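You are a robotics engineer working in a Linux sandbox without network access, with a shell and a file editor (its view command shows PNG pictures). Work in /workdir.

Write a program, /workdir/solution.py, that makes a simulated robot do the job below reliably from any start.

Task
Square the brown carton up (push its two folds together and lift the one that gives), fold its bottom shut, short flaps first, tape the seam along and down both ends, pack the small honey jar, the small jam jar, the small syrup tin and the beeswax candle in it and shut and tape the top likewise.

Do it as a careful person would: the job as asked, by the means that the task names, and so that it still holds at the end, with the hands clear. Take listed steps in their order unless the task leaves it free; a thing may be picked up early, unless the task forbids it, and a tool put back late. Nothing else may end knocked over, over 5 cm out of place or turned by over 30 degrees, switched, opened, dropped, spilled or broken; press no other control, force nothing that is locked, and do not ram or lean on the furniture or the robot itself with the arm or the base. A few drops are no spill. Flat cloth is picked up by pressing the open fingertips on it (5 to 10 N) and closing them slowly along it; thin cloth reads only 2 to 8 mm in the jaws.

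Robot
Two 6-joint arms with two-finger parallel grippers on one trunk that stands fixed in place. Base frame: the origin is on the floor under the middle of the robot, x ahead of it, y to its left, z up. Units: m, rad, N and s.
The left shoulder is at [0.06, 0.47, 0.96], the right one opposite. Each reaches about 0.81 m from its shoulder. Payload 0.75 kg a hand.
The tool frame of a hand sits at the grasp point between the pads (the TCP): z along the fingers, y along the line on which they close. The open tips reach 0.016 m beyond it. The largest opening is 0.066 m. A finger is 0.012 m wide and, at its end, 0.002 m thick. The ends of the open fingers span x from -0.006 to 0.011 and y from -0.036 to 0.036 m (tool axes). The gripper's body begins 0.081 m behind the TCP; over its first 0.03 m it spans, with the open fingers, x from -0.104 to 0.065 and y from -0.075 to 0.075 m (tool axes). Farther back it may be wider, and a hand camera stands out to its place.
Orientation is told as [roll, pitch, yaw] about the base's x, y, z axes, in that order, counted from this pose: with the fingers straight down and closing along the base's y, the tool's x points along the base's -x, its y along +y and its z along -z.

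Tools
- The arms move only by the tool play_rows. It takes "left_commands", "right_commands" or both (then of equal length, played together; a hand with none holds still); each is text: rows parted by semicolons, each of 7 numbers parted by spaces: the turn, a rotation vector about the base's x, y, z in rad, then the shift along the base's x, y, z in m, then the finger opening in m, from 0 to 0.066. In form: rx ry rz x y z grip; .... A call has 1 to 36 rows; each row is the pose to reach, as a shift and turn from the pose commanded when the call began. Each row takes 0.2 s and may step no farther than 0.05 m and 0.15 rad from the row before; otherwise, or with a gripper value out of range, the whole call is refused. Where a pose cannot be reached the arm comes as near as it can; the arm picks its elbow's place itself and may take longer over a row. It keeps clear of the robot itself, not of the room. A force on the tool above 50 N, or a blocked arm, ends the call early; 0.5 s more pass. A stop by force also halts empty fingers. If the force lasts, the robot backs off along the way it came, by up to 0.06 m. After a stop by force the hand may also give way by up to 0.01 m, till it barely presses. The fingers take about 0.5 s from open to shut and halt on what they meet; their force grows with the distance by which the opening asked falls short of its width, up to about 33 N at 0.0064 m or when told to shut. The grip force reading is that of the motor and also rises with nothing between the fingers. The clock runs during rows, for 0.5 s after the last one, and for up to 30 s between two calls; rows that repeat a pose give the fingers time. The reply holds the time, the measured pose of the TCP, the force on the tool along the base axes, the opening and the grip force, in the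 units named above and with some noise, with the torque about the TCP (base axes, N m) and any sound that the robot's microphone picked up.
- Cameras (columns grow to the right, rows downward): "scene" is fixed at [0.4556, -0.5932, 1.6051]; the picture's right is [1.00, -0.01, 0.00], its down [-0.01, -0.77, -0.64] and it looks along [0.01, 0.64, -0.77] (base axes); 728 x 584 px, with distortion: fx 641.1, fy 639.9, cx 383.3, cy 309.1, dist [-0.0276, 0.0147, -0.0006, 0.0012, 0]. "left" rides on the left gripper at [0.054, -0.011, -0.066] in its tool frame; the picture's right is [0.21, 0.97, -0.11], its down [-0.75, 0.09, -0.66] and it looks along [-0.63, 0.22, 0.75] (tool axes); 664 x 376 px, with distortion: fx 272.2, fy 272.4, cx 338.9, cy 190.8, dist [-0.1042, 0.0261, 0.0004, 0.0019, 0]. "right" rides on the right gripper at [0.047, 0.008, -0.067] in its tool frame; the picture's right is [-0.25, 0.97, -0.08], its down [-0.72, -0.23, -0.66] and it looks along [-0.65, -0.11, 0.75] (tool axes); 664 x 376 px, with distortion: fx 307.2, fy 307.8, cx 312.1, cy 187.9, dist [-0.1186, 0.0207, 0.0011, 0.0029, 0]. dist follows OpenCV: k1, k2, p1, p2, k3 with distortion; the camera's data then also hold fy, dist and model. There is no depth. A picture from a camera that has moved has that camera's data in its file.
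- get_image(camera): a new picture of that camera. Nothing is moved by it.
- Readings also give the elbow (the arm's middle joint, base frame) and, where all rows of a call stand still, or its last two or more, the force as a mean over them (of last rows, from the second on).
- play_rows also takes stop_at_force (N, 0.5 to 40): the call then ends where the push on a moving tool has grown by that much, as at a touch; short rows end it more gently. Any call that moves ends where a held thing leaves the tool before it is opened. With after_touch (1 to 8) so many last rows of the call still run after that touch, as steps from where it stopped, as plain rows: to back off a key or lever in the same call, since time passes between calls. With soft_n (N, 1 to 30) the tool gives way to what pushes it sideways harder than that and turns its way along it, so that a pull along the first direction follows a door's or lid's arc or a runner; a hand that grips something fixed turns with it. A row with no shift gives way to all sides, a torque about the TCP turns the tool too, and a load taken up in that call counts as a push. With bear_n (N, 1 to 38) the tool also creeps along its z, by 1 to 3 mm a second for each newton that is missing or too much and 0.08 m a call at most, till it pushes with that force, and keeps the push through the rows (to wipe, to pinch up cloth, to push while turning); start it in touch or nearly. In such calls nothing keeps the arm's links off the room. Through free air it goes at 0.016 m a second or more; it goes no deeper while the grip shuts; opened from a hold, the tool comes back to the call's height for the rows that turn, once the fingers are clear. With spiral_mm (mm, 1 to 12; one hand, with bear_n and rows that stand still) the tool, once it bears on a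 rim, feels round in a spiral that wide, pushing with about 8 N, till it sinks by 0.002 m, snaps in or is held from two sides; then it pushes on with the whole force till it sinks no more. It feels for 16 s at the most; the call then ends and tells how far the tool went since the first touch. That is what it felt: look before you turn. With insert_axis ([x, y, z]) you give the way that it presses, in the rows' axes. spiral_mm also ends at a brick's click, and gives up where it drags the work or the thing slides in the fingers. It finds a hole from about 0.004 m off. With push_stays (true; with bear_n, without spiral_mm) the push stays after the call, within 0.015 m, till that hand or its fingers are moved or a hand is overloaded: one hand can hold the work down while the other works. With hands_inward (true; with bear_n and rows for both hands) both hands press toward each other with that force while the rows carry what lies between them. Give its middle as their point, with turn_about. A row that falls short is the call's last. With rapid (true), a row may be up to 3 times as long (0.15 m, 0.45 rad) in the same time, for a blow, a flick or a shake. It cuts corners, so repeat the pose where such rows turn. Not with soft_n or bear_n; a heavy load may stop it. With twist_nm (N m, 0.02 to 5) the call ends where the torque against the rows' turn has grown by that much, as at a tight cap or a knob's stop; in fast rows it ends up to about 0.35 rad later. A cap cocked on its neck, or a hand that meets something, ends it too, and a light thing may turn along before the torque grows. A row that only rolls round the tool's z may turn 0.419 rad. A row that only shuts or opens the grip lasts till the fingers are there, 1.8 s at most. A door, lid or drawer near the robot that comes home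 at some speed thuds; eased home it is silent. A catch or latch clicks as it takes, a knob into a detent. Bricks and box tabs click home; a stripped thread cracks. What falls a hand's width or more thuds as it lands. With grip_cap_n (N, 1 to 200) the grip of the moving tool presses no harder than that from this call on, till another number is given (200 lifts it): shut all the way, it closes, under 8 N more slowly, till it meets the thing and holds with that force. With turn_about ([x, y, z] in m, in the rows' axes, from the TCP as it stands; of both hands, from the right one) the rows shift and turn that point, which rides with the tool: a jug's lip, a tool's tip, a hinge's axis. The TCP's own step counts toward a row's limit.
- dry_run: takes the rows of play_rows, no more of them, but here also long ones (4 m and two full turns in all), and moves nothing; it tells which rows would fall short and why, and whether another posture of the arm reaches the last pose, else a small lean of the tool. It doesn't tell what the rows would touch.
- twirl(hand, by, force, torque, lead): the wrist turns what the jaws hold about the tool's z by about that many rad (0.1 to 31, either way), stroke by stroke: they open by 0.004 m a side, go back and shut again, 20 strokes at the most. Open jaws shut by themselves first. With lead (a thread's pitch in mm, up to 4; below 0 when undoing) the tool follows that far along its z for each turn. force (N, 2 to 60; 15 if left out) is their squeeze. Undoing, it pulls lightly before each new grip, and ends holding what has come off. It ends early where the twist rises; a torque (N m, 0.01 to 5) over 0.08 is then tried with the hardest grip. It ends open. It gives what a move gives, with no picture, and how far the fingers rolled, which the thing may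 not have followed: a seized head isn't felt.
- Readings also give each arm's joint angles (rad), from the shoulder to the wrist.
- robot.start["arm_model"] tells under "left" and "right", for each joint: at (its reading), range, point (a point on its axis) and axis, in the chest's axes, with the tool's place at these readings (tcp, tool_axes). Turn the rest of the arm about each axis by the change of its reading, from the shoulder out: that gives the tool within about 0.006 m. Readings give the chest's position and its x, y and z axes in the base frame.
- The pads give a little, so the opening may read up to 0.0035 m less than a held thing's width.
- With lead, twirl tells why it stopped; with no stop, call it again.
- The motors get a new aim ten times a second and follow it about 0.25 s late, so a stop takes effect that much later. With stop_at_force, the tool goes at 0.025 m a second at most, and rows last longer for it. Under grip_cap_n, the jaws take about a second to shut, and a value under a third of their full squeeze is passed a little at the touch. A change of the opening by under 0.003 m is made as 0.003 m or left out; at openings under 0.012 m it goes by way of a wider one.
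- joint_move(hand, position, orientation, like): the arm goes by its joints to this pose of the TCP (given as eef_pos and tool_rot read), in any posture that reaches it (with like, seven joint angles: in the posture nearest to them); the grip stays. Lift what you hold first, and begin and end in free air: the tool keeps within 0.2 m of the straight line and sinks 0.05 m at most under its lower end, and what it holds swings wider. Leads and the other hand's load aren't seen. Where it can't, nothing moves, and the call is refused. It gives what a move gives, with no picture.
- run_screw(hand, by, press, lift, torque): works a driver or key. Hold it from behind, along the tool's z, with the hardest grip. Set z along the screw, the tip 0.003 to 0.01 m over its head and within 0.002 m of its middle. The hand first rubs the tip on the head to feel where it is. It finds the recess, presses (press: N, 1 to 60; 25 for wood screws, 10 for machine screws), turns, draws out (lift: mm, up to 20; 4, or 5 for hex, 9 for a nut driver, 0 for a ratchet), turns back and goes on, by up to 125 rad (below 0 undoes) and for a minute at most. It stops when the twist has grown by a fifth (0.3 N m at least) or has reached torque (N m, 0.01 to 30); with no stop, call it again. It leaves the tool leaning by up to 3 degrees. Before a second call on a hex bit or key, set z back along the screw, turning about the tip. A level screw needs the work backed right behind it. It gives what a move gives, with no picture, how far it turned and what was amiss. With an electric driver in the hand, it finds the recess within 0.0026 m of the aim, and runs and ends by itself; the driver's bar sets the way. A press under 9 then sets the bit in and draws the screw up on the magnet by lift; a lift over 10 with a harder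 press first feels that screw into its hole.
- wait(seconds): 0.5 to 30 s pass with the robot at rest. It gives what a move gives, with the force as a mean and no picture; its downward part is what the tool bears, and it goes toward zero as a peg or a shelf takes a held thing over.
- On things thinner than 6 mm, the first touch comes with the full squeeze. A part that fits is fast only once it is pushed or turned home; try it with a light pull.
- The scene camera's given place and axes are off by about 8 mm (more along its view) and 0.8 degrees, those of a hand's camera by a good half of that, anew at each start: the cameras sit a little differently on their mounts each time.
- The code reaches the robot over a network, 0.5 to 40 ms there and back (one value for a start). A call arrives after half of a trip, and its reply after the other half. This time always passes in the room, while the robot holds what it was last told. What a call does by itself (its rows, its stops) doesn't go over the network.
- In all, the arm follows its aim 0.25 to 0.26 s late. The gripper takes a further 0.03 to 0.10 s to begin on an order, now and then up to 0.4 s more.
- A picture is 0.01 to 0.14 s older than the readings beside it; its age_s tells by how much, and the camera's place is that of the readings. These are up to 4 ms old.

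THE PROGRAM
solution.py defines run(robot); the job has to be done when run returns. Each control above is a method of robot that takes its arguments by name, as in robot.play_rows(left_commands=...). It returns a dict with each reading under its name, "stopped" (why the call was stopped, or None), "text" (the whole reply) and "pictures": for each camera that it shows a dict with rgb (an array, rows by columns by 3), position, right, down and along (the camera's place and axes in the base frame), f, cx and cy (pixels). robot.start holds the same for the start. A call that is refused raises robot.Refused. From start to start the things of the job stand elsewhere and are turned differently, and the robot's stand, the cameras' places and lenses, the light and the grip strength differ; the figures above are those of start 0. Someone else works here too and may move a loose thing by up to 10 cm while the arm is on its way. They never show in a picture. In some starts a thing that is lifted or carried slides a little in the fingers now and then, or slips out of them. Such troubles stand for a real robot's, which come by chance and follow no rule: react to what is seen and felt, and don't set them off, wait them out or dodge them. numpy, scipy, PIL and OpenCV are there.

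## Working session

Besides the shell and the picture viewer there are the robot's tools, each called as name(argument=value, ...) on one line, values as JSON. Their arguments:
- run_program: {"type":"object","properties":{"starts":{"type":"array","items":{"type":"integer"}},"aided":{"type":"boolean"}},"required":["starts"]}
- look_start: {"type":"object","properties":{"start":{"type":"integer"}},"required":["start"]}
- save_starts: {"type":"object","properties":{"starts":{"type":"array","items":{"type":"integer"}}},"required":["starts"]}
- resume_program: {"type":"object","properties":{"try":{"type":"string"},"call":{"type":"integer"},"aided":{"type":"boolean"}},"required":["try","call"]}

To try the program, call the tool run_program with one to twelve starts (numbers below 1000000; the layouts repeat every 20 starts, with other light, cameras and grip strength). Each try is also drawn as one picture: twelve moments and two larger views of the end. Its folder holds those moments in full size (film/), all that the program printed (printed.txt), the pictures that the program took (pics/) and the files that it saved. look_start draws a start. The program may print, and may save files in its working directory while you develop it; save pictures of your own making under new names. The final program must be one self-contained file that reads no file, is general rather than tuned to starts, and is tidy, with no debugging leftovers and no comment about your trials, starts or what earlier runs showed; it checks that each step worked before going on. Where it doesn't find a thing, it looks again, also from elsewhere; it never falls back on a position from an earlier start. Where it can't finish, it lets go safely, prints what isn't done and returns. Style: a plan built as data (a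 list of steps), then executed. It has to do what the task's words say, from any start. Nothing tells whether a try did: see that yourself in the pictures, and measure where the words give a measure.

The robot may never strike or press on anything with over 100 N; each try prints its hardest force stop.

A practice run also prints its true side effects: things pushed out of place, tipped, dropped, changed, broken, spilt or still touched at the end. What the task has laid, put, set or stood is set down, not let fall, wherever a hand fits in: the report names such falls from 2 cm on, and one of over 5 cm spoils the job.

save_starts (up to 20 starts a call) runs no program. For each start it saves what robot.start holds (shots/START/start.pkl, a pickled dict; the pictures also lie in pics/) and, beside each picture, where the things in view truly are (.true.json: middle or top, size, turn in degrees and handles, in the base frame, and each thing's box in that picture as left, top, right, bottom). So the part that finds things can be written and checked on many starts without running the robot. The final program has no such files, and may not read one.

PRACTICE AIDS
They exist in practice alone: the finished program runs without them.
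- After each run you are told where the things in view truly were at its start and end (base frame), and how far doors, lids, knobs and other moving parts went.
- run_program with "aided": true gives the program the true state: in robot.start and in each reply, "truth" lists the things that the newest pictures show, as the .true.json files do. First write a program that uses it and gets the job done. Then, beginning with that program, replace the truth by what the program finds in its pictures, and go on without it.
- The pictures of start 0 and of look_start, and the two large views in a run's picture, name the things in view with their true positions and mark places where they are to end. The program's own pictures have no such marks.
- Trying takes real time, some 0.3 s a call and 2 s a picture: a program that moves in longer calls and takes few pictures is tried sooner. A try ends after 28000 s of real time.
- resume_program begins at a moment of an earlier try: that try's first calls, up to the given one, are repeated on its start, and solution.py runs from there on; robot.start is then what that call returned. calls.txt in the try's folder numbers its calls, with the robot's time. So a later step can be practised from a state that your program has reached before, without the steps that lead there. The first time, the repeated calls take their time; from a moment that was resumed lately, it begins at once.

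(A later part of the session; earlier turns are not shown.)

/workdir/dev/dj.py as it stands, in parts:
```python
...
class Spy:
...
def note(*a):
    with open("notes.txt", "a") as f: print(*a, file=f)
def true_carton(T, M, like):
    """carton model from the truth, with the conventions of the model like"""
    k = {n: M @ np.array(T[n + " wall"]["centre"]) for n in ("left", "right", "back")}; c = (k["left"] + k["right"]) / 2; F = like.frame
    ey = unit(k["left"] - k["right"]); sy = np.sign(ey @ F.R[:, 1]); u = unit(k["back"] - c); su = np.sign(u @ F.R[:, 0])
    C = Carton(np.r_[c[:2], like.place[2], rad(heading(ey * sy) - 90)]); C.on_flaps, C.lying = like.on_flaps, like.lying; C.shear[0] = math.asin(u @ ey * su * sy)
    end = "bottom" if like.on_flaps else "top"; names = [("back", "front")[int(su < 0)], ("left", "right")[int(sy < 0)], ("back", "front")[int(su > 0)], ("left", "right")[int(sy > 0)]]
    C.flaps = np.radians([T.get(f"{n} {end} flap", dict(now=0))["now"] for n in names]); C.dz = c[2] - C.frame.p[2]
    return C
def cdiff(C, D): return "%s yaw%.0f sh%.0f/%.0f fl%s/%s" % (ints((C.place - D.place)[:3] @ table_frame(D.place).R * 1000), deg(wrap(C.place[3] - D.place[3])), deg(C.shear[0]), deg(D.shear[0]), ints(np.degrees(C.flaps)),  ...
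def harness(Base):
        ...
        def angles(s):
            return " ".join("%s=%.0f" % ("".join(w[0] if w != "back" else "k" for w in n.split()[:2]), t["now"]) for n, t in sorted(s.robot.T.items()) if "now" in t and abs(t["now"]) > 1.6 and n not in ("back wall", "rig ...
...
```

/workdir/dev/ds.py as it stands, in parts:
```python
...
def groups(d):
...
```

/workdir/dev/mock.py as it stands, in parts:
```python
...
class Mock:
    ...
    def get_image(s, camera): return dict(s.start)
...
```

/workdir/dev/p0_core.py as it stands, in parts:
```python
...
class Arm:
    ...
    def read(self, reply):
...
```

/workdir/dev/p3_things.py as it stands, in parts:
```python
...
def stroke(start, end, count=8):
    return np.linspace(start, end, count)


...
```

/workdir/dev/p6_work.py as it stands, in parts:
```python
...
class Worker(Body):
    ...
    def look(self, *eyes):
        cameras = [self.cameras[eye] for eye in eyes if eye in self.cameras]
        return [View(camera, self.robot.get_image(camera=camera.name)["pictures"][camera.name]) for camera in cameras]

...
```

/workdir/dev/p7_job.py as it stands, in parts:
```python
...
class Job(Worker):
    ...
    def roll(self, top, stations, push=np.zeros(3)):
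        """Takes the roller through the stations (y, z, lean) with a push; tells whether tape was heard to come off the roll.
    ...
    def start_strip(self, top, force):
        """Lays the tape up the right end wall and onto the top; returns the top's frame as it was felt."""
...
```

```bash
cd /workdir/dev; cat mkx; grep -n "^def stroke" -A4 p*.py; grep -n "^ROUND_EDGE\|^BESIDE_WALL\|^WALL\|^ASLANT\|^DRAWN_IN\|^MIDWAY\|^ACROSS" p*.py; cat > x1.py <<'E'
def run(robot):
    j = harness(Job)(robot); s = j
    top = s.carton.top
    top = s.start_strip(top, 6.5)
    for force in (8, 10, 12, 14):
        note("force", force, s.angles())
        if s.roll(top, stroke((-0.107, 0.012, 0), (-0.04, 0.012, 0), 3), Z * -force): break
        s.roll(top, [(-0.04, 0.03, 0), (-0.107, 0.03, 0)])
        s.roll(top, [(-0.107, 0.012, 0)], Z * -(force + 2))
    s.look("scene")
E
./mkx x1.py
```

```text
#!/bin/bash
# mkx file.py : dev solution = parts + harness + experiment file
cd /workdir/dev; cat p[0-9]_*.py dj.py "$@" > ../solution.py; python3 -m py_compile ../solution.py; date
p3_things.py:18:def stroke(start, end, count=8):
p3_things.py-19-    return np.linspace(start, end, count)
p3_things.py-20-
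p3_things.py-21-
p3_things.py-22-class Solid:
p4_carton.py:8:ACROSS_SEAM = np.linspace(-0.048, 0.048, 25)
p7_job.py:6:MIDWAY, ACROSS, ASLANT, DRAWN_IN = (90, 0.0, 0.41), (90, -0.04, 0.41), (133, -0.07, 0.41), (128, -0.08, 0.35)
p7_job.py:11:WALL = HALF_LENGTH + 0.014
p7_job.py:12:BESIDE_WALL = (-WALL - 0.03, -0.036, -50)
p7_job.py:13:ROUND_EDGE = [(-WALL - 0.012, 0.016, -45), (-WALL + 0.003, 0.038, -20), (-0.107, 0.036, 0)]
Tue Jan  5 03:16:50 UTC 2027
```

resume_program(try="119_start843", call=172, aided=true)

```text
start 843: the program crashed; ended at 354 s after 1 calls; force stops 0; side effects: gift carton back bottom is still touched; gift carton front bottom is still touched; gift tape gun is still touched; picture: runs/120_start843/film.png
truly, at the start (base frame, m): brown carton middle [0.443, 0.155, 0.739], turned -91.0 degrees; small honey jar middle [0.548, -0.183, 0.772], turned 129.0 degrees; brown carton inside top [0.398, 0.155, 0.826], turned -91.0 degrees; small jam jar middle [0.333, 0.387, 0.769], turned -74.0 degrees; small syrup tin middle [0.559, 0.342, 0.773], turned 150.0 degrees; beeswax candle middle [0.485, -0.194, 0.767], turned 71.0 degrees; brown carton back bottom flap middle [0.346, -0.014, 0.749], turned to 0.0 degrees (shut 90.0, open 0.0); brown carton back wall middle [0.44, -0.015, 0.749], turned to 178.0 degrees (shut 90.0, open 0.0); brown carton back top flap middle [0.534, -0.017, 0.749], turned to 0.0 degrees (shut 90.0, open 0.0); brown carton front bottom flap middle [0.349, 0.156, 0.739], turned to 0.0 degrees (shut 90.0, open 0.0); brown carton left bottom flap middle [0.353, 0.191, 0.746], turned to 0.0 degrees (shut 90.0, open 0.0); brown carton left wall middle [0.443, 0.19, 0.746], turned to 2.0 degrees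 (shut 90.0, open 0.0); brown carton front top flap middle [0.537, 0.153, 0.739], turned to 0.0 degrees (shut 90.0, open 0.0); brown carton left top flap middle [0.533, 0.188, 0.746], turned to 0.0 degrees (shut 90.0, open 0.0); red tape gun middle [0.58, -0.313, 0.767], turned 22.0 degrees
truly, at the end (base frame, m): brown carton middle [0.339, -0.125, 0.874], turned -47.0 degrees; small honey jar middle [0.555, -0.449, 0.772], turned 129.0 degrees; small jam jar middle [0.333, 0.387, 0.769], turned -74.0 degrees; small syrup tin middle [0.559, 0.342, 0.773], turned 150.0 degrees; beeswax candle middle [0.45, -0.467, 0.767], turned 71.0 degrees; brown carton front bottom flap middle [0.37, -0.096, 0.924], turned to 90.3 degrees (shut 90.0, open 0.0); brown carton left bottom flap middle [0.349, -0.012, 0.921], turned to 90.0 degrees (shut 90.0, open 0.0); brown carton back bottom flap middle [0.438, -0.04, 0.924], turned to 90.3 degrees (shut 90.0, open 0.0); red tape gun middle [0.594, -0.27, 0.931], turned 134.0 degrees; brown carton left wall middle [0.32, 0.021, 0.874], turned to 87.8 degrees (shut 90.0, open 0.0); brown carton back wall middle [0.469, -0.011, 0.874], turned to 92.2 degrees (shut 90.0, open 0.0); brown carton left top flap middle [0.321, 0.02, 0.784], turned to 1.2 degrees (shut 90.0, open 0.0); brown carton front top flap middle [0.339, -0.125, 0.78], turned to -0.2 degrees (shut 90.0, open 0.0); brown carton back top flap middle [0.469, -0.011, 0.78], turned to 0.8 degrees (shut 90.0, open 0.0); apple middle [0.705, -0.651, 0.734], turned 109.0 degrees; carton leaflet middle [0.781, 0.127, 0.87], turned -77.0 degrees
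truly, parts that move: brown carton back bottom flap turns from 90 (shut) to 0 (open) degrees: 0 at the start, -1.9 to 90.3 on the way, 90.3 at the end; brown carton back wall turns from 90 (shut) to 0 (open) degrees: 178 at the start, 79.2 to 178 on the way, 92.2 at the end; brown carton back top flap turns from 90 (shut) to 0 (open) degrees: 0 at the start, -0.8 to 2.2 on the way, 0.8 at the end; brown carton front bottom flap turns from 90 (shut) to 0 (open) degrees: 0 at the start, -1.1 to 90.3 on the way, 90.3 at the end; brown carton left bottom flap turns from 90 (shut) to 0 (open) degrees: 0 at the start, 0 to 145.8 on the way, 90 at the end; brown carton left wall turns from 90 (shut) to 0 (open) degrees: 2 at the start, 2 to 100.8 on the way, 87.8 at the end; brown carton front top flap turns from 90 (shut) to 0 (open) degrees: 0 at the start, -1.6 to 0.9 on the way, -0.2 at the end; brown carton left top flap turns from 90 (shut) to 0 (open) degrees: 0 at the start, 0 to 1.3 on the way, 1.2 at the end
resumed 119_start843 start 0.0003
Traceback (most recent call last):
  File "solution.py", line 2344, in run
    top = s.start_strip(top, 6.5)
  File "solution.py", line 1948, in start_strip
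    felt = self.run_wall(top, stroke((-WALL, -0.04, -50), (-WALL, 0.008, -50), 4), force, 8)
  File "solution.py", line 1938, in run_wall
    taken = self.roll(top, [station], inward * force)
  File "solution.py", line 1929, in roll
    self.shift_gun(math.copysign(give, -stations[-1][0])); self.gunsay("roll", top)
                                                           ~~~~~~~~~~~^^^^^^^^^^^^^
  File "solution.py", line 2320, in gunsay
    D = true_carton(s.robot.T, s.M, s.carton).frame @ Pose(Z * (HALF_HEIGHT + CARD / 2))
        ~~~~~~~~~~~^^^^^^^^^^^^^^^^^^^^^^^^^^
  File "solution.py", line 2260, in true_carton
    k = {n: M @ np.array(T[n + " wall"]["centre"]) for n in ("left", "right", "back")}; c = (k["left"] + k["right"]) / 2; F = like.frame
                         ~^^^^^^^^^^^^^
KeyError: 'right wall'
```

```bash
cd /workdir/dev; cat > x1.py <<'E'
def run(robot):
    j = harness(Job)(robot); s = j
    for c in ("scene", "right"): s.robot.get_image(camera=c)
    T = s.robot.T
    if "right wall" not in T:
        l, b = (np.array(T[n + " wall"]["centre"]) for n in ("left", "back")); f = np.array(T["brown carton"]["centre"]); T["right wall"] = dict(centre=f + b - l)
    note("carton", cdiff(s.carton, true_carton(T, s.M, s.carton)))
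    top = s.carton.top
    top = s.start_strip(top, 6.5)
    for force in (8, 10, 12, 14):
        note("force", force, s.angles())
        if s.roll(top, stroke((-0.107, 0.012, 0), (-0.04, 0.012, 0), 3), Z * -force): break
        note(s.robot.fresh.get("red tape gun"))
        s.roll(top, [(-0.04, 0.03, 0), (-0.107, 0.03, 0)])
        s.roll(top, [(-0.107, 0.012, 0)], Z * -(force + 2))
    for c in ("scene", "left"): s.robot.get_image(camera=c)
E
./mkx x1.py
```

```text
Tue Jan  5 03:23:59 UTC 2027
```

resume_program(try="119_start843", call=172, aided=true)

```text
start 843: the program ran to its end; ended at 371 s after 12 calls; force stops 0; side effects: gift carton back bottom is still touched; gift carton front bottom is still touched; gift tape gun is still touched; picture: runs/121_start843/film.png
truly, at the start (base frame, m): brown carton middle [0.443, 0.155, 0.739], turned -91.0 degrees; small honey jar middle [0.548, -0.183, 0.772], turned 129.0 degrees; brown carton inside top [0.398, 0.155, 0.826], turned -91.0 degrees; small jam jar middle [0.333, 0.387, 0.769], turned -74.0 degrees; small syrup tin middle [0.559, 0.342, 0.773], turned 150.0 degrees; beeswax candle middle [0.485, -0.194, 0.767], turned 71.0 degrees; brown carton back bottom flap middle [0.346, -0.014, 0.749], turned to 0.0 degrees (shut 90.0, open 0.0); brown carton back wall middle [0.44, -0.015, 0.749], turned to 178.0 degrees (shut 90.0, open 0.0); brown carton back top flap middle [0.534, -0.017, 0.749], turned to 0.0 degrees (shut 90.0, open 0.0); brown carton front bottom flap middle [0.349, 0.156, 0.739], turned to 0.0 degrees (shut 90.0, open 0.0); brown carton left bottom flap middle [0.353, 0.191, 0.746], turned to 0.0 degrees (shut 90.0, open 0.0); brown carton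 left wall middle [0.443, 0.19, 0.746], turned to 2.0 degrees (shut 90.0, open 0.0); brown carton front top flap middle [0.537, 0.153, 0.739], turned to 0.0 degrees (shut 90.0, open 0.0); brown carton left top flap middle [0.533, 0.188, 0.746], turned to 0.0 degrees (shut 90.0, open 0.0); red tape gun middle [0.58, -0.313, 0.767], turned 22.0 degrees
truly, at the end (base frame, m): brown carton middle [0.339, -0.125, 0.874], turned -47.0 degrees; small honey jar middle [0.555, -0.449, 0.772], turned 129.0 degrees; brown carton inside top [0.402, -0.065, 0.919], turned -47.0 degrees; small jam jar middle [0.333, 0.387, 0.769], turned -74.0 degrees; small syrup tin middle [0.559, 0.342, 0.773], turned 150.0 degrees; beeswax candle middle [0.45, -0.467, 0.767], turned 71.0 degrees; brown carton front bottom flap middle [0.37, -0.095, 0.924], turned to 90.3 degrees (shut 90.0, open 0.0); brown carton left bottom flap middle [0.349, -0.012, 0.921], turned to 90.0 degrees (shut 90.0, open 0.0); brown carton back bottom flap middle [0.438, -0.04, 0.924], turned to 90.3 degrees (shut 90.0, open 0.0); red tape gun middle [0.468, -0.134, 1.08], turned 39.0 degrees; brown carton left wall middle [0.32, 0.021, 0.874], turned to 87.7 degrees (shut 90.0, open 0.0); brown carton back wall middle [0.469, -0.01, 0.874], turned to 92.3 degrees (shut 90.0, open 0.0); brown carton left top flap middle [0.321, 0.02, 0.784], turned to 1.2 degrees (shut 90.0, open 0.0); brown carton front top flap middle [0.339, -0.125, 0.78], turned to -0.3 degrees (shut 90.0, open 0.0); brown carton back top flap middle [0.469, -0.011, 0.78], turned to 0.8 degrees (shut 90.0, open 0.0); carton leaflet middle [0.781, 0.127, 0.87], turned -77.0 degrees
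truly, parts that move: brown carton back bottom flap turns from 90 (shut) to 0 (open) degrees: 0 at the start, 0 to 90.3 on the way, 90.3 at the end; brown carton back wall turns from 90 (shut) to 0 (open) degrees: 178 at the start, 92.2 to 178 on the way, 92.3 at the end; brown carton back top flap turns from 90 (shut) to 0 (open) degrees: 0 at the start, 0 to 0.8 on the way, 0.8 at the end; brown carton front bottom flap turns from 90 (shut) to 0 (open) degrees: 0 at the start, 0 to 90.3 on the way, 90.3 at the end; brown carton left bottom flap turns from 90 (shut) to 0 (open) degrees: 0 at the start, 0 to 90 on the way, 90 at the end; brown carton left wall turns from 90 (shut) to 0 (open) degrees: 2 at the start, 2 to 87.8 on the way, 87.7 at the end; brown carton front top flap turns from 90 (shut) to 0 (open) degrees: 0 at the start, -0.3 to 0 on the way, -0.3 at the end; brown carton left top flap turns from 90 (shut) to 0 (open) degrees: 0 at the start, 0 to 1.2 on the way, 1.2 at the end
resumed 119_start843 start 0.0003
```

```bash
cd /workdir; cut -c1-330 runs/121_start843/notes.txt
```

```text
carton (2,-6,0) yaw-0 sh-2/-2 fl(90,90,90,90)/(90,90,90,90)
TEXT 3 heard: rip
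roll (4,-131,-40) F(10,-11,-9) true(-3,-137,-46) slip(4,1,6)(0,1) carton(-1,7,0) g0
roll (4,-130,-26) F(-1,-3,-12) true(-2,-136,-33) slip(3,1,6)(0,1) carton(-1,7,0) g0
TEXT 5 heard: rip
roll (4,-129,-25) F(7,-10,-10) true(-3,-137,-35) slip(3,2,6)(-1,2) carton(-1,7,0) g0
roll (4,-128,-13) F(0,-4,-12) true(-1,-137,-23) slip(3,2,6)(0,2) carton(-1,7,0) g1
roll (5,-129,3) F(0,-4,-12) true(0,-137,-6) slip(3,2,6)(0,2) carton(-1,7,0) g2
roll (8,-106,37) F(11,-4,-5) true(15,-109,35) slip(2,1,3)(4,1) carton(-1,-1,0) g0
TEXT 9 heard: rip
roll (6,-109,16) F(3,-1,13) true(12,-110,14) slip(2,1,4)(3,0) carton(-1,-1,0) g0
force 8 kb=90 fb=90 lb=90 lw=88 rb=90
TEXT 10 heard: rip, rip
roll (2,-44,11) F(9,-2,4) true(9,-43,13) slip(-2,0,3)(4,0) carton(-1,-1,0) g0
```

```bash
cd /workdir; cat > /tmp/lat.py <<'E'
import glob,re,numpy as np
np.set_printoptions(suppress=True,linewidth=200,precision=1)
R=[];N=[]
def P(l):
    m=re.match(r"\w+ \((.*?)\) F\((.*?)\) true\((.*?)\) slip\((.*?)\)\((.*?)\) carton\((.*?)\) g(\S+)",l)
    if not m: return None
    a=[list(map(int,x.split(","))) for x in m.groups()]
    return [a[0][0],a[2][0],a[3][2],a[4][0],a[5][0],a[6][0]]
for f in sorted(glob.glob("runs/1[01][0-9]_start*/notes.txt")):
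    if int(f[5:8])<103: continue
    L=[l for l in open(f).read().split("\n") if not l.startswith(("TEXT","   "))]
    for i,l in enumerate(L):
        if l.startswith("easiest behind"):
            try:
                s=max(k for k in range(i) if L[k].startswith("straight "))
                w=min(k for k in range(s,i) if L[k].startswith("roll"))
                e=min(k for k in range(i,len(L)) if L[k].startswith("lay_tape"))
            except ValueError: continue
            row=[P(L[k]) for k in (s,w,i-4,i-3,i-2,i-1,i+1,i+2,e+1,e+3)]
            if all(row): R.append(row); N.append(f[5:18])
R=np.array(R); print(len(R)); print("phases: straight wall0 wallN edge land s1 s2 s3 end0 end2")
for k,n in enumerate("model_x true_x slip_z pitch carton_x give".split()):
    print(n.ljust(9),"mean",R[:,:,k].mean(0),"sd",R[:,:,k].std(0)); print("          min",R[:,:,k].min(0),"max",R[:,:,k].max(0))
E
python3 /tmp/lat.py; sed -n '/^class Gun/,/^class /p' dev/p3_things.py
```

```text
66
phases: straight wall0 wallN edge land s1 s2 s3 end0 end2
model_x   mean [7.  3.4 2.8 7.4 5.2 2.7 3.5 4.1 5.4 5.7] sd [1.1 1.3 2.3 0.8 1.3 1.4 0.9 0.9 0.8 1. ]
          min [ 5  0 -2  5  2  0  1  2  4  3] max [10  5  7  9  9  6  6  6  7  8]
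true_x    mean [ 4.2 -1.4 -0.8  6.3  2.4  0.   1.6  2.4  2.7  2.3] sd [2.7 3.3 3.2 4.3 4.  4.5 3.6 3.8 4.6 4.6]
          min [ -2  -8  -8  -4  -8 -11  -8  -8  -8  -8] max [11  9 10 19 14 10  9 12 11 11]
slip_z    mean [1.1 1.5 1.4 0.6 1.  1.1 0.7 0.7 1.  1.1] sd [1.5 1.4 1.5 1.7 1.6 1.7 1.8 1.9 2.1 2.2]
          min [-1 -1 -2 -4 -3 -3 -3 -3 -3 -4] max [5 5 5 4 5 5 5 6 5 6]
pitch     mean [-0.9 -1.  -0.5  0.2 -0.2 -0.2 -0.4 -0.5 -0.4 -0.5] sd [0.9 1.  1.1 1.3 1.1 1.1 1.  1.  1.2 1. ]
          min [-3 -3 -3 -3 -4 -4 -4 -4 -4 -3] max [2 2 3 4 2 2 1 1 2 1]
carton_x  mean [-0.5  0.5  0.6  0.6  0.8  0.8  0.4 -0.1  1.2  1.2] sd [0.7 1.6 1.5 1.6 1.8 1.8 1.6 1.9 1.9 2. ]
          min [-2 -2 -2 -2 -2 -2 -3 -5 -2 -2] max [1 5 5 5 5 5 5 5 6 7]
give      mean [ 0.   0.3  5.6  0.1  0.1  0.  -0.  -0.2 -0.6 -3. ] sd [0.  0.9 6.4 0.5 0.3 0.1 0.2 0.6 1.6 4.2]
          min [  0   0   0   0   0   0  -1  -3 -10 -19] max [ 0  6 20  3  2  1  0  0  0  0]
class Gun(Thing):
    """The tape gun; x runs from the handle to the nose, z is up as it lies."""

    weight, vantages = 4.4, [Pose((tilt / 700, 0, -0.08), spin(Y, tilt)) for tilt in (28, 21, 14, 0)]
    is_round = False
    handle, roller, plate = vec(-0.05, -0.0168, 0.029), vec(0.1415, -0.0505, 0.029), vec(0.1, -0.03, 0)
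    balls = vec(*((x, -0.0168, 0.029, 0.018) for x in np.linspace(-0.14, -0.04, 5)), *np.c_[ring(0.027, 0.029, 0.037, 0.0095, 6), [0.03] * 6],
                (0.105, -0.03, 0.029, 0.029), (0.1415, -0.0505, 0.015, 0.014), (0.1415, -0.0505, 0.042, 0.014))

    def __init__(self):
        super().__init__(
            "tape gun",
            [("red", 0.35, ring(0.026, 0.055, 0.037, 0.0095)), ("yellow", 0.3, ring(0.045, 0.055, 0.037, 0.0095)),
             ("red", 0.35, stroke((-0.145, -0.0168, 0.03), (-0.04, -0.0168, 0.03)))],
            [Part((0.12, 0.022), 0.013, 0.045, -0.0935, -0.0168), Part((0.106,), 0.005, 0.053, 0.037, 0.0095),
             Part((0.073,), 0.053, 0.054, 0.037, 0.0095), Part((0.075, 0.07), 0, 0.056, 0.116, -0.03, shows=False)],
            range(0, 360, 5))

    def grips(self):
        """Jaws that stand askew turn it as they shut, which is the less welcome once it has been used."""
        return [(Pose(self.handle, aim(turn, 0, 180)) @ TIP, 0.022, abs(turn) / (5 if self.home else 20)) for turn in (0, 6, -6, 11, -11)]

    def rolling(self, y, z, lean):
        """Its frame, nose down, when the roller's axis is at (y, z) and the handle leads along y by the lean."""
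        return Pose((0, y, z), spin(-X, lean) @ np.column_stack([-Z, -Y, -X])) @ Pose(-self.roller)

    def sagged(self, degrees):
        return Pose(self.handle, spin(Y, degrees)) @ Pose(-self.handle)


def make_things():
    honey = Item("honey jar", "yellow", -0.3, [Part((0.052,), 0.001, 0.054), Part((0.049,), 0.060, 0.068)], rim=1)
    jam = Item("jam jar", "red", -0.3, [Part((0.052,), 0.001, 0.048), Part((0.049,), 0.054, 0.062)], rim=1)
    tin = Item("syrup tin", "green", 0.2, [Part((0.052, 0.036), 0.001, 0.062), Part((0.02,), 0.066, 0.071)], range(0, 180, 10))
    candle = Item("candle", "yellow", 0.2, [Part((0.0448,), 0.001, 0.055)])
    leaflet = Leaflet("leaflet", [("white", 1.0, stroke((0.015, -0.2, 0.01), (0.015, 0.2, 0.01), 40)),
                                  ("white", -1.0, stroke((-0.012, -0.2, 0.0), (-0.012, 0.2, 0.0), 40)),
                                  ("white", -0.3, stroke((0.01, -0.225, 0.01), (0.01, 0.225, 0.01), 2))], yaws=range(-60, 61, 3))
    return (honey, jam, tin, candle), Gun(), leaflet


class Votes:
```

```bash
cd /workdir/dev; cat p6_work.py
```

```text
# ---------------------------------------------------------------- the worker

# Places from which the left hand looks (x, y, z, azimuth, tilt, roll); the right hand's are their mirror images.
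HIGH_LOOKS = ((0.26, 0.33, 1.03, 0, 0, 0), (0.40, 0.30, 1.03, 0, 0, 0), (0.53, 0.32, 1.04, 0, 5, 0),
              (0.54, 0.50, 1.04, 0, 10, 0), (0.42, 0.56, 1.03, 0, 0, 0), (0.30, 0.44, 1.03, 20, 10, 0),
              (0.25, 0.57, 1.05, 20, 0, 0))
LOW_LOOKS = ((0.27, 0.07, 0.95, 10, 45, 135), (0.40, 0.18, 0.94, -50, 30, 90), (0.53, 0.15, 0.94, -90, 30, 90),
             (0.47, 0.19, 0.93, -130, 60, -90), (0.33, 0.17, 0.93, -90, 60, -90), (0.41, 0.07, 0.93, -90, 45, -135),
             (0.39, -0.02, 0.94, -30, 15, -90))
REST = (0.28, 0.44, 1.03, 0, 0, 0)


def mirrored(arm, x, y, z, azimuth, tilt, roll):
    return Pose((x, y * arm.side, z), aim(azimuth * arm.side, tilt, roll * arm.side))


def backed(pose, distance):
    return pose + pose.R[:, 2] * -distance


def variants(*options):
    """All combinations of the options, those that stray least from each one's first value coming first."""
    picks = sorted(itertools.product(*(range(len(values)) for values in options)), key=norm)
    return [tuple(values[i] for values, i in zip(options, pick)) for pick in picks]


def opening_for(width):
    return min(width + 0.022, OPEN)


class Worker(Body):
    """The robot together with what it knows of the table."""

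    def __init__(self, robot):
        super().__init__(robot)
        self.cameras = {arm: Camera(arm.name, arm) for arm in self.arms}
        self.cameras["scene"] = Camera("scene")
        self.items, self.gun, self.leaflet = make_things()
        self.flat = Thing("flat carton", [], [Part((0.274, 0.41), 0, 0.013, 0, -0.085)])
        self.carton = None
        self.table = Solid(Pose((0.6, 0, TABLE_GUESS - 0.4)), (0.4, 0.8, 0.4))
        self.level, self.spots = TABLE_GUESS, None
        self.held, self.attempt = {}, 0

    def other(self, arm):
        return self.right if arm is self.left else self.left

    def look(self, *eyes):
        cameras = [self.cameras[eye] for eye in eyes if eye in self.cameras]
        return [View(camera, self.robot.get_image(camera=camera.name)["pictures"][camera.name]) for camera in cameras]

    def obstacles(self, *but):
        things = (*self.items, self.gun, self.leaflet, self.flat, self.carton)
        return ([STAND] + [self.table] * (self.table not in but)
                + [solid for thing in things if thing and thing not in but for solid in thing.solids()])

    def take(self, reply):
        super().take(reply)
        for arm in self.emptied():
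            raise Trouble(f"the {self.held[arm][0].name} has left the fingers")

    def emptied(self):
        """The hands that have lost what they held."""
        return [arm for arm, (_, _, width) in self.held.items() if arm.width < width / 2]

    def way_to(self, arm, pose, opening):
        other = self.other(arm)
        solids = self.obstacles() + [Balls(arm_balls(other, other.q, other.width))]
        task = arm, arm.joints(pose, arm.q_sent), arm.width if arm in self.held else opening, solids
        return route(*task) or route(*task, 0.01, [*ring(0.04, 0.03, count=4), *ring(0.06, 0.2, count=4)])

    def travel(self, arm, pose, opening=None):
        """Brings one hand to the pose through free air."""
        opening = arm.grip if opening is None else opening
        way = self.way_to(arm, pose, opening)
        if way is None:
            raise Trouble(f"the {arm.name} hand finds no free way")
        path = [opening] * 2 * (opening < arm.grip) + [(arm.place(q), opening) for q in way]
        pace = 0.55 if arm in self.held else 1
        self.go({arm: path + path[-1:]}, by_joints=True, step=0.045 * pace, turn=0.14 * pace)
        if arm.adrift:
            self.swing(arm, pose, arm.q_sent)

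    def look_at(self, arm, target, distance, azimuth, pitch):
        """Brings the hand's camera to see the target between the open fingertips, and takes a picture."""
        solids = self.obstacles()
        for steeper, more in itertools.product((0, 10, 20, 30), (0, 15, -15, 30, -30)):
            turned = aim(azimuth + more * arm.side, 62 - pitch - steeper)
            pose = Pose(target, turned) @ Pose(vec(0.47, 0, -0.88) * (distance - 0.095))
            if (ease(arm, pose) > 0.05 and gap(arm_balls(arm, arm.joints(pose), OPEN), solids) > 0.02
                    and self.way_to(arm, pose, OPEN)):
                self.travel(arm, pose, OPEN); note('easiest', 'look', steeper, more)
                break
        else: note('easiest', 'look', 'none')
        return self.look(arm)

    def survey(self):
        """Looks the table over, calibrates arms and cameras on the flat carton and finds everything."""
        elsewhere = self.attempt * vec(-0.015, 0.02, 0.01, -6, 0, 0)
        for arm in self.arms:
            self.swing(arm, mirrored(arm, *HIGH_LOOKS[0]))
        views, self.flat.place = [], None
        for number, place in enumerate(HIGH_LOOKS + elsewhere):
            self.go({arm: [(mirrored(arm, *place), OPEN)] * 2 for arm in self.arms}, by_joints=True, step=0.045, turn=0.14)
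            views += self.look(*self.arms, *["scene"] * (number % 3 == 0))
        votes = Votes(views, self.level)
        locate(self.leaflet, votes, votes.grid[..., 0] > 0.5)
        for arm in self.arms:
            for place in (*LOW_LOOKS + elsewhere, REST):
                pose = mirrored(arm, *place)
                if ease(arm, pose) > 0 and gap(hand_balls(pose, OPEN), self.obstacles()) > 0.04:
                    self.travel(arm, pose)
                    views += self.look(arm)
        for camera in self.cameras.values():
            learn_cast(camera, [view for view in views if view.camera is camera])
        edges = self.find_flat(views, 600, list(self.cameras.values()))
        if not any(len(points) >= 55 and not view.camera.arm for view, (points, _, _) in zip(views, edges)):
            self.cameras.pop("scene", None)
            views = [view for view in views if view.camera.arm]
        self.level = self.flat.place[2]
        votes = Votes(views, self.level)
        self.table, self.spots = find_table(votes, self.flat.frame)
        self.find([self.leaflet], votes)
        votes = Votes(views, self.level, self.leaflet.solids())
        if not (self.find([self.gun], votes) and self.find(self.items, votes)):
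            raise Trouble("not all things are to be seen")

    def find_flat(self, views, least, cameras=()):
        """Places the flat carton by at least so many points on its outline, and returns those of each view."""
        score, place = rough_flat(views)
        if score < 0.15:
            raise Trouble("the flat carton is not to be seen")
        place[2] = self.level
        edges, misses = fit_flat(views, place, cameras); note("flat %.2f %d %.2f" % (score, len(misses), np.median(np.abs(misses))))
        if len(misses) < least or np.median(np.abs(misses)) > 0.4 + 0.3 * (not cameras):
            raise Trouble("the pictures disagree about the flat carton")
        self.flat.place = place
        return edges

    def find(self, things, votes):
        """Places the things so that together they fit the pictures best; tells whether all are to be seen."""
        free = (votes.clear_of(self.obstacles(self.table, self.flat, *things), 0.015)
                & (self.table.distance(votes.grid - Z * 0.1) < 0))

        def share_out(order):
            allowed, total, shares = free, 0, {}
            for thing in order:
                shares[thing] = allowed
                score, place = votes.search(thing, allowed)
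                allowed = allowed & (np.linalg.norm(votes.grid - place[:3], axis=-1) > 0.038)
                total += score
            return total, shares

        _, shares = max(map(share_out, itertools.permutations(things)), key=lambda result: result[0])
        return all([locate(thing, votes, allowed) for thing, allowed in shares.items()])

    def find_again(self, thing, views, radius):
        """Looks for the thing round where it was last known; of the yaws at which it looks alike, it keeps the nearest."""
        reach = radius + max(np.abs(points[:, :2]).max() for _, _, points in thing.probes)
        screens = self.leaflet.solids() + (self.carton.solids() if self.carton else [])
        known, period = thing.place, rad(thing.yaws.stop)
        is_there = self.find([thing], Votes(views, self.level, screens, known[:2] - reach, known[:2] + reach))
        thing.place[3] += period * round((known[3] - thing.place[3]) / period)
        return is_there

    # ------------------------------------------------------------ planning moves

    def sweep(self, arm, path, near=RELAXED):
        """How much slack the joints keep along the path, and the balls that the arm sweeps."""
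        pose, q, opening, slack, balls = None, None, arm.grip, 1.0, []
        for point in path:
            end, opening = waypoint(point, pose, opening)
            count = 1 + int(pose is not None and max(norm(end.p - pose.p) / 0.025, norm(logr(end.R @ pose.R.T)) / 0.2))
            for share in np.arange(1, count + 1) / count:
                between = pose.blend(end, share) if pose else end
                last, q = q, arm.joints(between, near)
                slack = min(slack, ease(arm, between, near), 1 - np.abs(q - last).max() if pose else 1)
                balls.append(arm_balls(arm, q, opening))
            if slack < 0:
                break
            pose = end
        return slack, np.vstack(balls)

    def easiest(self, arm, make, choices, solids=(), near=RELAXED):
        """Of the choices, the one for which the arm follows make(*choice) best; of equally good ones, the first."""
        def cost(choice):
            slack, balls = self.sweep(arm, make(*choice), near)
            nearest = gap(balls[balls[:, 3] > 0.017], solids)
            if slack < 0.02 or nearest < -0.004:
                return math.inf
            return self.toll(balls) + 8 * max(0, 0.2 - slack) + 100 * max(0, 0.01 - nearest)

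        total, choice = min(((cost(choice) + number / len(choices) / 2, choice) for number, choice in enumerate(choices)), default=(math.inf, None))
        if total == math.inf:
            raise Trouble(f"the {arm.name} hand finds no way to do it")
        note("easiest", make.__name__, choice, "%.1f" % total)
        return choice

    def in_the_way(self, balls):
        return [thing for thing in (*self.items, self.gun) if gap(balls, thing.solids()) < 0.008]

    def toll(self, balls):
        """What it costs to have these balls swept: things to move first, and nearness to what stays."""
        nearest = gap(balls, [STAND] + self.leaflet.solids())
        if nearest < 0.003:
            return math.inf
        return max(0, 0.02 - nearest) * 100 + sum(3 if thing is self.gun else 0.1 for thing in self.in_the_way(balls))

    # ------------------------------------------------------------ picking and placing

    def stance_cost(self, arm, pose, opening, solids):
        """How awkward it is to bring the hand to this pose along its fingers."""
        slack = min(ease(arm, pose), ease(arm, backed(pose, 0.08)))
        if slack < 0.05:
            return math.inf
        balls = np.vstack([arm_balls(arm, arm.joints(backed(pose, back)), opening) for back in (0, 0.02, 0.05)])
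        nearest = gap(balls, solids)
        if nearest < -0.002:
            return math.inf
        return max(0, 0.012 - nearest) * 80 + max(0, 0.4 - slack) + max(0, arm.strain(arm.joints(pose)) - 7.5) * 0.5

    def grasps(self, thing):
        """The ways to take the thing where it stands, the best first: (cost, arm, grip, width)."""
        solids = self.obstacles(thing, self.table)
        ways = [(cost + self.stance_cost(arm, thing.frame @ grip, opening_for(width), solids), arm, grip, width)
                for arm in self.arms for grip, width, cost in thing.grips()]
        return sorted((way for way in ways if way[0] < math.inf), key=lambda way: way[0])

    def pick(self, thing, choose):
        """Takes the thing in the way that choose() gives as (arm, grip, width, ...), having looked at it once more."""
        for _ in range(6):
            choice = choose()
            arm, grip, width = choice[:3]
            opening, expected = opening_for(width), thing.frame @ grip
            vantages = (expected @ vantage for vantage in thing.vantages)
            self.travel(arm, next(vantage for vantage in vantages if ease(arm, vantage) > 0.04), opening)
            if not self.find_again(thing, self.look(arm, "scene"), 0.08):
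                self.seek(thing, arm)
                continue
            grip = min((grip for grip, _, _ in thing.grips()), key=lambda grip: norm((thing.frame @ grip).R - expected.R))
            pose = thing.frame @ grip
            if (norm(pose.p - expected.p) > 0.025
                    or self.stance_cost(arm, pose, opening, self.obstacles(thing, self.table)) == math.inf):
                continue
            self.travel(arm, backed(pose, 0.05))
            self.settle({arm: backed(pose, 0.05)}, 0.003, 1)
            self.go({arm: [backed(arm.goal, -0.05)] * 2 + [0.0] * 4}, step=0.015)
            if abs(arm.width - width + 0.001) < 0.007:
                break
            self.go({arm: [opening] * 3 + [backed(pose, 0.08)]}, step=0.015)
        else:
            raise Trouble(f"the fingers do not get hold of the {thing.name}")
        hand = thing.frame.inv() @ arm.pose
        askew = 0 if thing.is_round else (heading(hand.R[:, 1]) + 45) % 90 - 45
        closing = hand.R[:, 1]
        held = Pose(hand.p + closing * (closing @ (grip.p - hand.p)), spin(Z, -askew) @ hand.R).inv()
        self.held[arm], thing.place = (thing, held, width), None
        thing.home = thing.home if thing.is_astray else pose @ held
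        arm.bulk, arm.load = carried(thing.balls, held), (thing.weight, TIP @ held @ thing.balls[:, :3].mean(axis=0))
        self.heave(arm)
        return choice

    def heave(self, arm):
        """Lifts the hand a little. Where the stretched arm proves too weak for that, it draws the thing in over the table."""
        def room(pose):
            return min(gap(arm_balls(arm, arm.joints(pose), arm.width), self.obstacles(self.table)), 0.008)

        pose, bearable = arm.pose, math.inf
        for _ in range(8):
            self.go({arm: [pose + Z * 0.03]})
            if arm.pose.p[2] < pose.p[2] + 0.018:
                bearable = max(arm.strain(arm.q) - 1, 8.3)
            if arm.strain(arm.q) < bearable:
                return
            inward = unit((arm.shoulder - pose.p) * (1, 1, 0)) * 0.02
            pose = max((pose + spin(Z, turn) @ inward for turn in (0, 30, -30, 60, -60, 90, -90)), key=room)

    def put(self, arm, frame):
        """Lowers the held thing from above the frame till it stands."""
        thing, held, _ = self.held[arm]
        above = frame @ held.inv() + Z * 0.018
        self.go({arm: [above] * 2}, step=0.012)
        self.settle({arm: above}, 0.003, 1)
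        self.go({arm: [arm.pressing(arm.goal + Z * -0.018, Z * -(thing.weight + 2))] * 2}, step=0.005)
        standing = arm.pose @ held; note("put", thing.name, ints((standing.p - frame.p) * 1000))
        if standing.p[2] > frame.p[2] + 0.025:
            raise Trouble(f"something is under the {thing.name}")
        thing.place, thing.is_astray = np.r_[standing.p[:2], frame.p[2], rad(heading(standing.R[:, 0]))], False
        self.empty(arm)

    def release(self, arm):
        self.go({arm: [(arm.pose, min(arm.width + 0.011, OPEN))] * 3 + [arm.pose + Z * 0.05]}, step=0.012)

    def empty(self, arm):
        del self.held[arm]
        arm.bulk, arm.load = arm.bulk[:0], (0.0, np.zeros(3))

    def seek(self, thing, arm):
        """Looks for a thing that has left its place, from more and more places."""
        views = self.look("scene")
        places = sorted(HIGH_LOOKS, key=lambda place: norm(mirrored(arm, *place).p - thing.place[:3]))
        for count, place in enumerate(places):
            self.travel(arm, mirrored(arm, *place), OPEN)
            views += self.look(arm)
            if count and self.find_again(thing, views, 0.06 + 0.04 * count):
                return
        raise Trouble(f"the {thing.name} is not to be seen")

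    def parking(self, thing, wanted):
        """A grasp, and a frame on the table that leaves the wanted balls free."""
        solids = self.obstacles(thing, self.table)
        grasps = self.grasps(thing)[:8]
        options = []
        for turn in (0, 30, -30, 60, -60, 90, -90):
            R = spin(Z, turn) @ thing.frame.R
            points = self.spots[:, None] + thing.balls[:, :3] @ R.T
            room, spare = (np.min([solid.distance(points.reshape(-1, 3)).reshape(points.shape[:2]) - thing.balls[:, 3] for solid in group], axis=(0, 2))
                           for group in (solids, [Balls(wanted[wanted[:, 2] - wanted[:, 3] < self.level + 0.1])]))
            way = np.linalg.norm(self.spots - thing.place[:3], axis=1)
            costs = way + abs(turn) / 1000 + 5 * (0.04 - room).clip(0) + 3 * (0.04 - spare).clip(0)
            options += [(costs[i], Pose(self.spots[i], R)) for i in np.flatnonzero((room > 0.015) & (spare > 0.022))]
        for _, frame in sorted(options, key=lambda option: option[0]):
            for _, arm, grip, width in grasps:
                pose = frame @ grip
                if (norm((pose.p - arm.shoulder)[:2]) < 0.62
                        and self.stance_cost(arm, pose, opening_for(width), solids) < 0.3):
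                    return arm, grip, width, frame
        raise Trouble(f"there is no room to set the {thing.name} aside")

    def set_aside(self, thing, wanted):
        arm, _, _, frame = self.pick(thing, lambda: self.parking(thing, wanted))
        self.set_down(arm, frame)

    def set_down(self, arm, frame):
        self.travel(arm, frame @ self.held[arm][1].inv() + Z * 0.025)
        self.put(arm, frame)
        self.release(arm)
```

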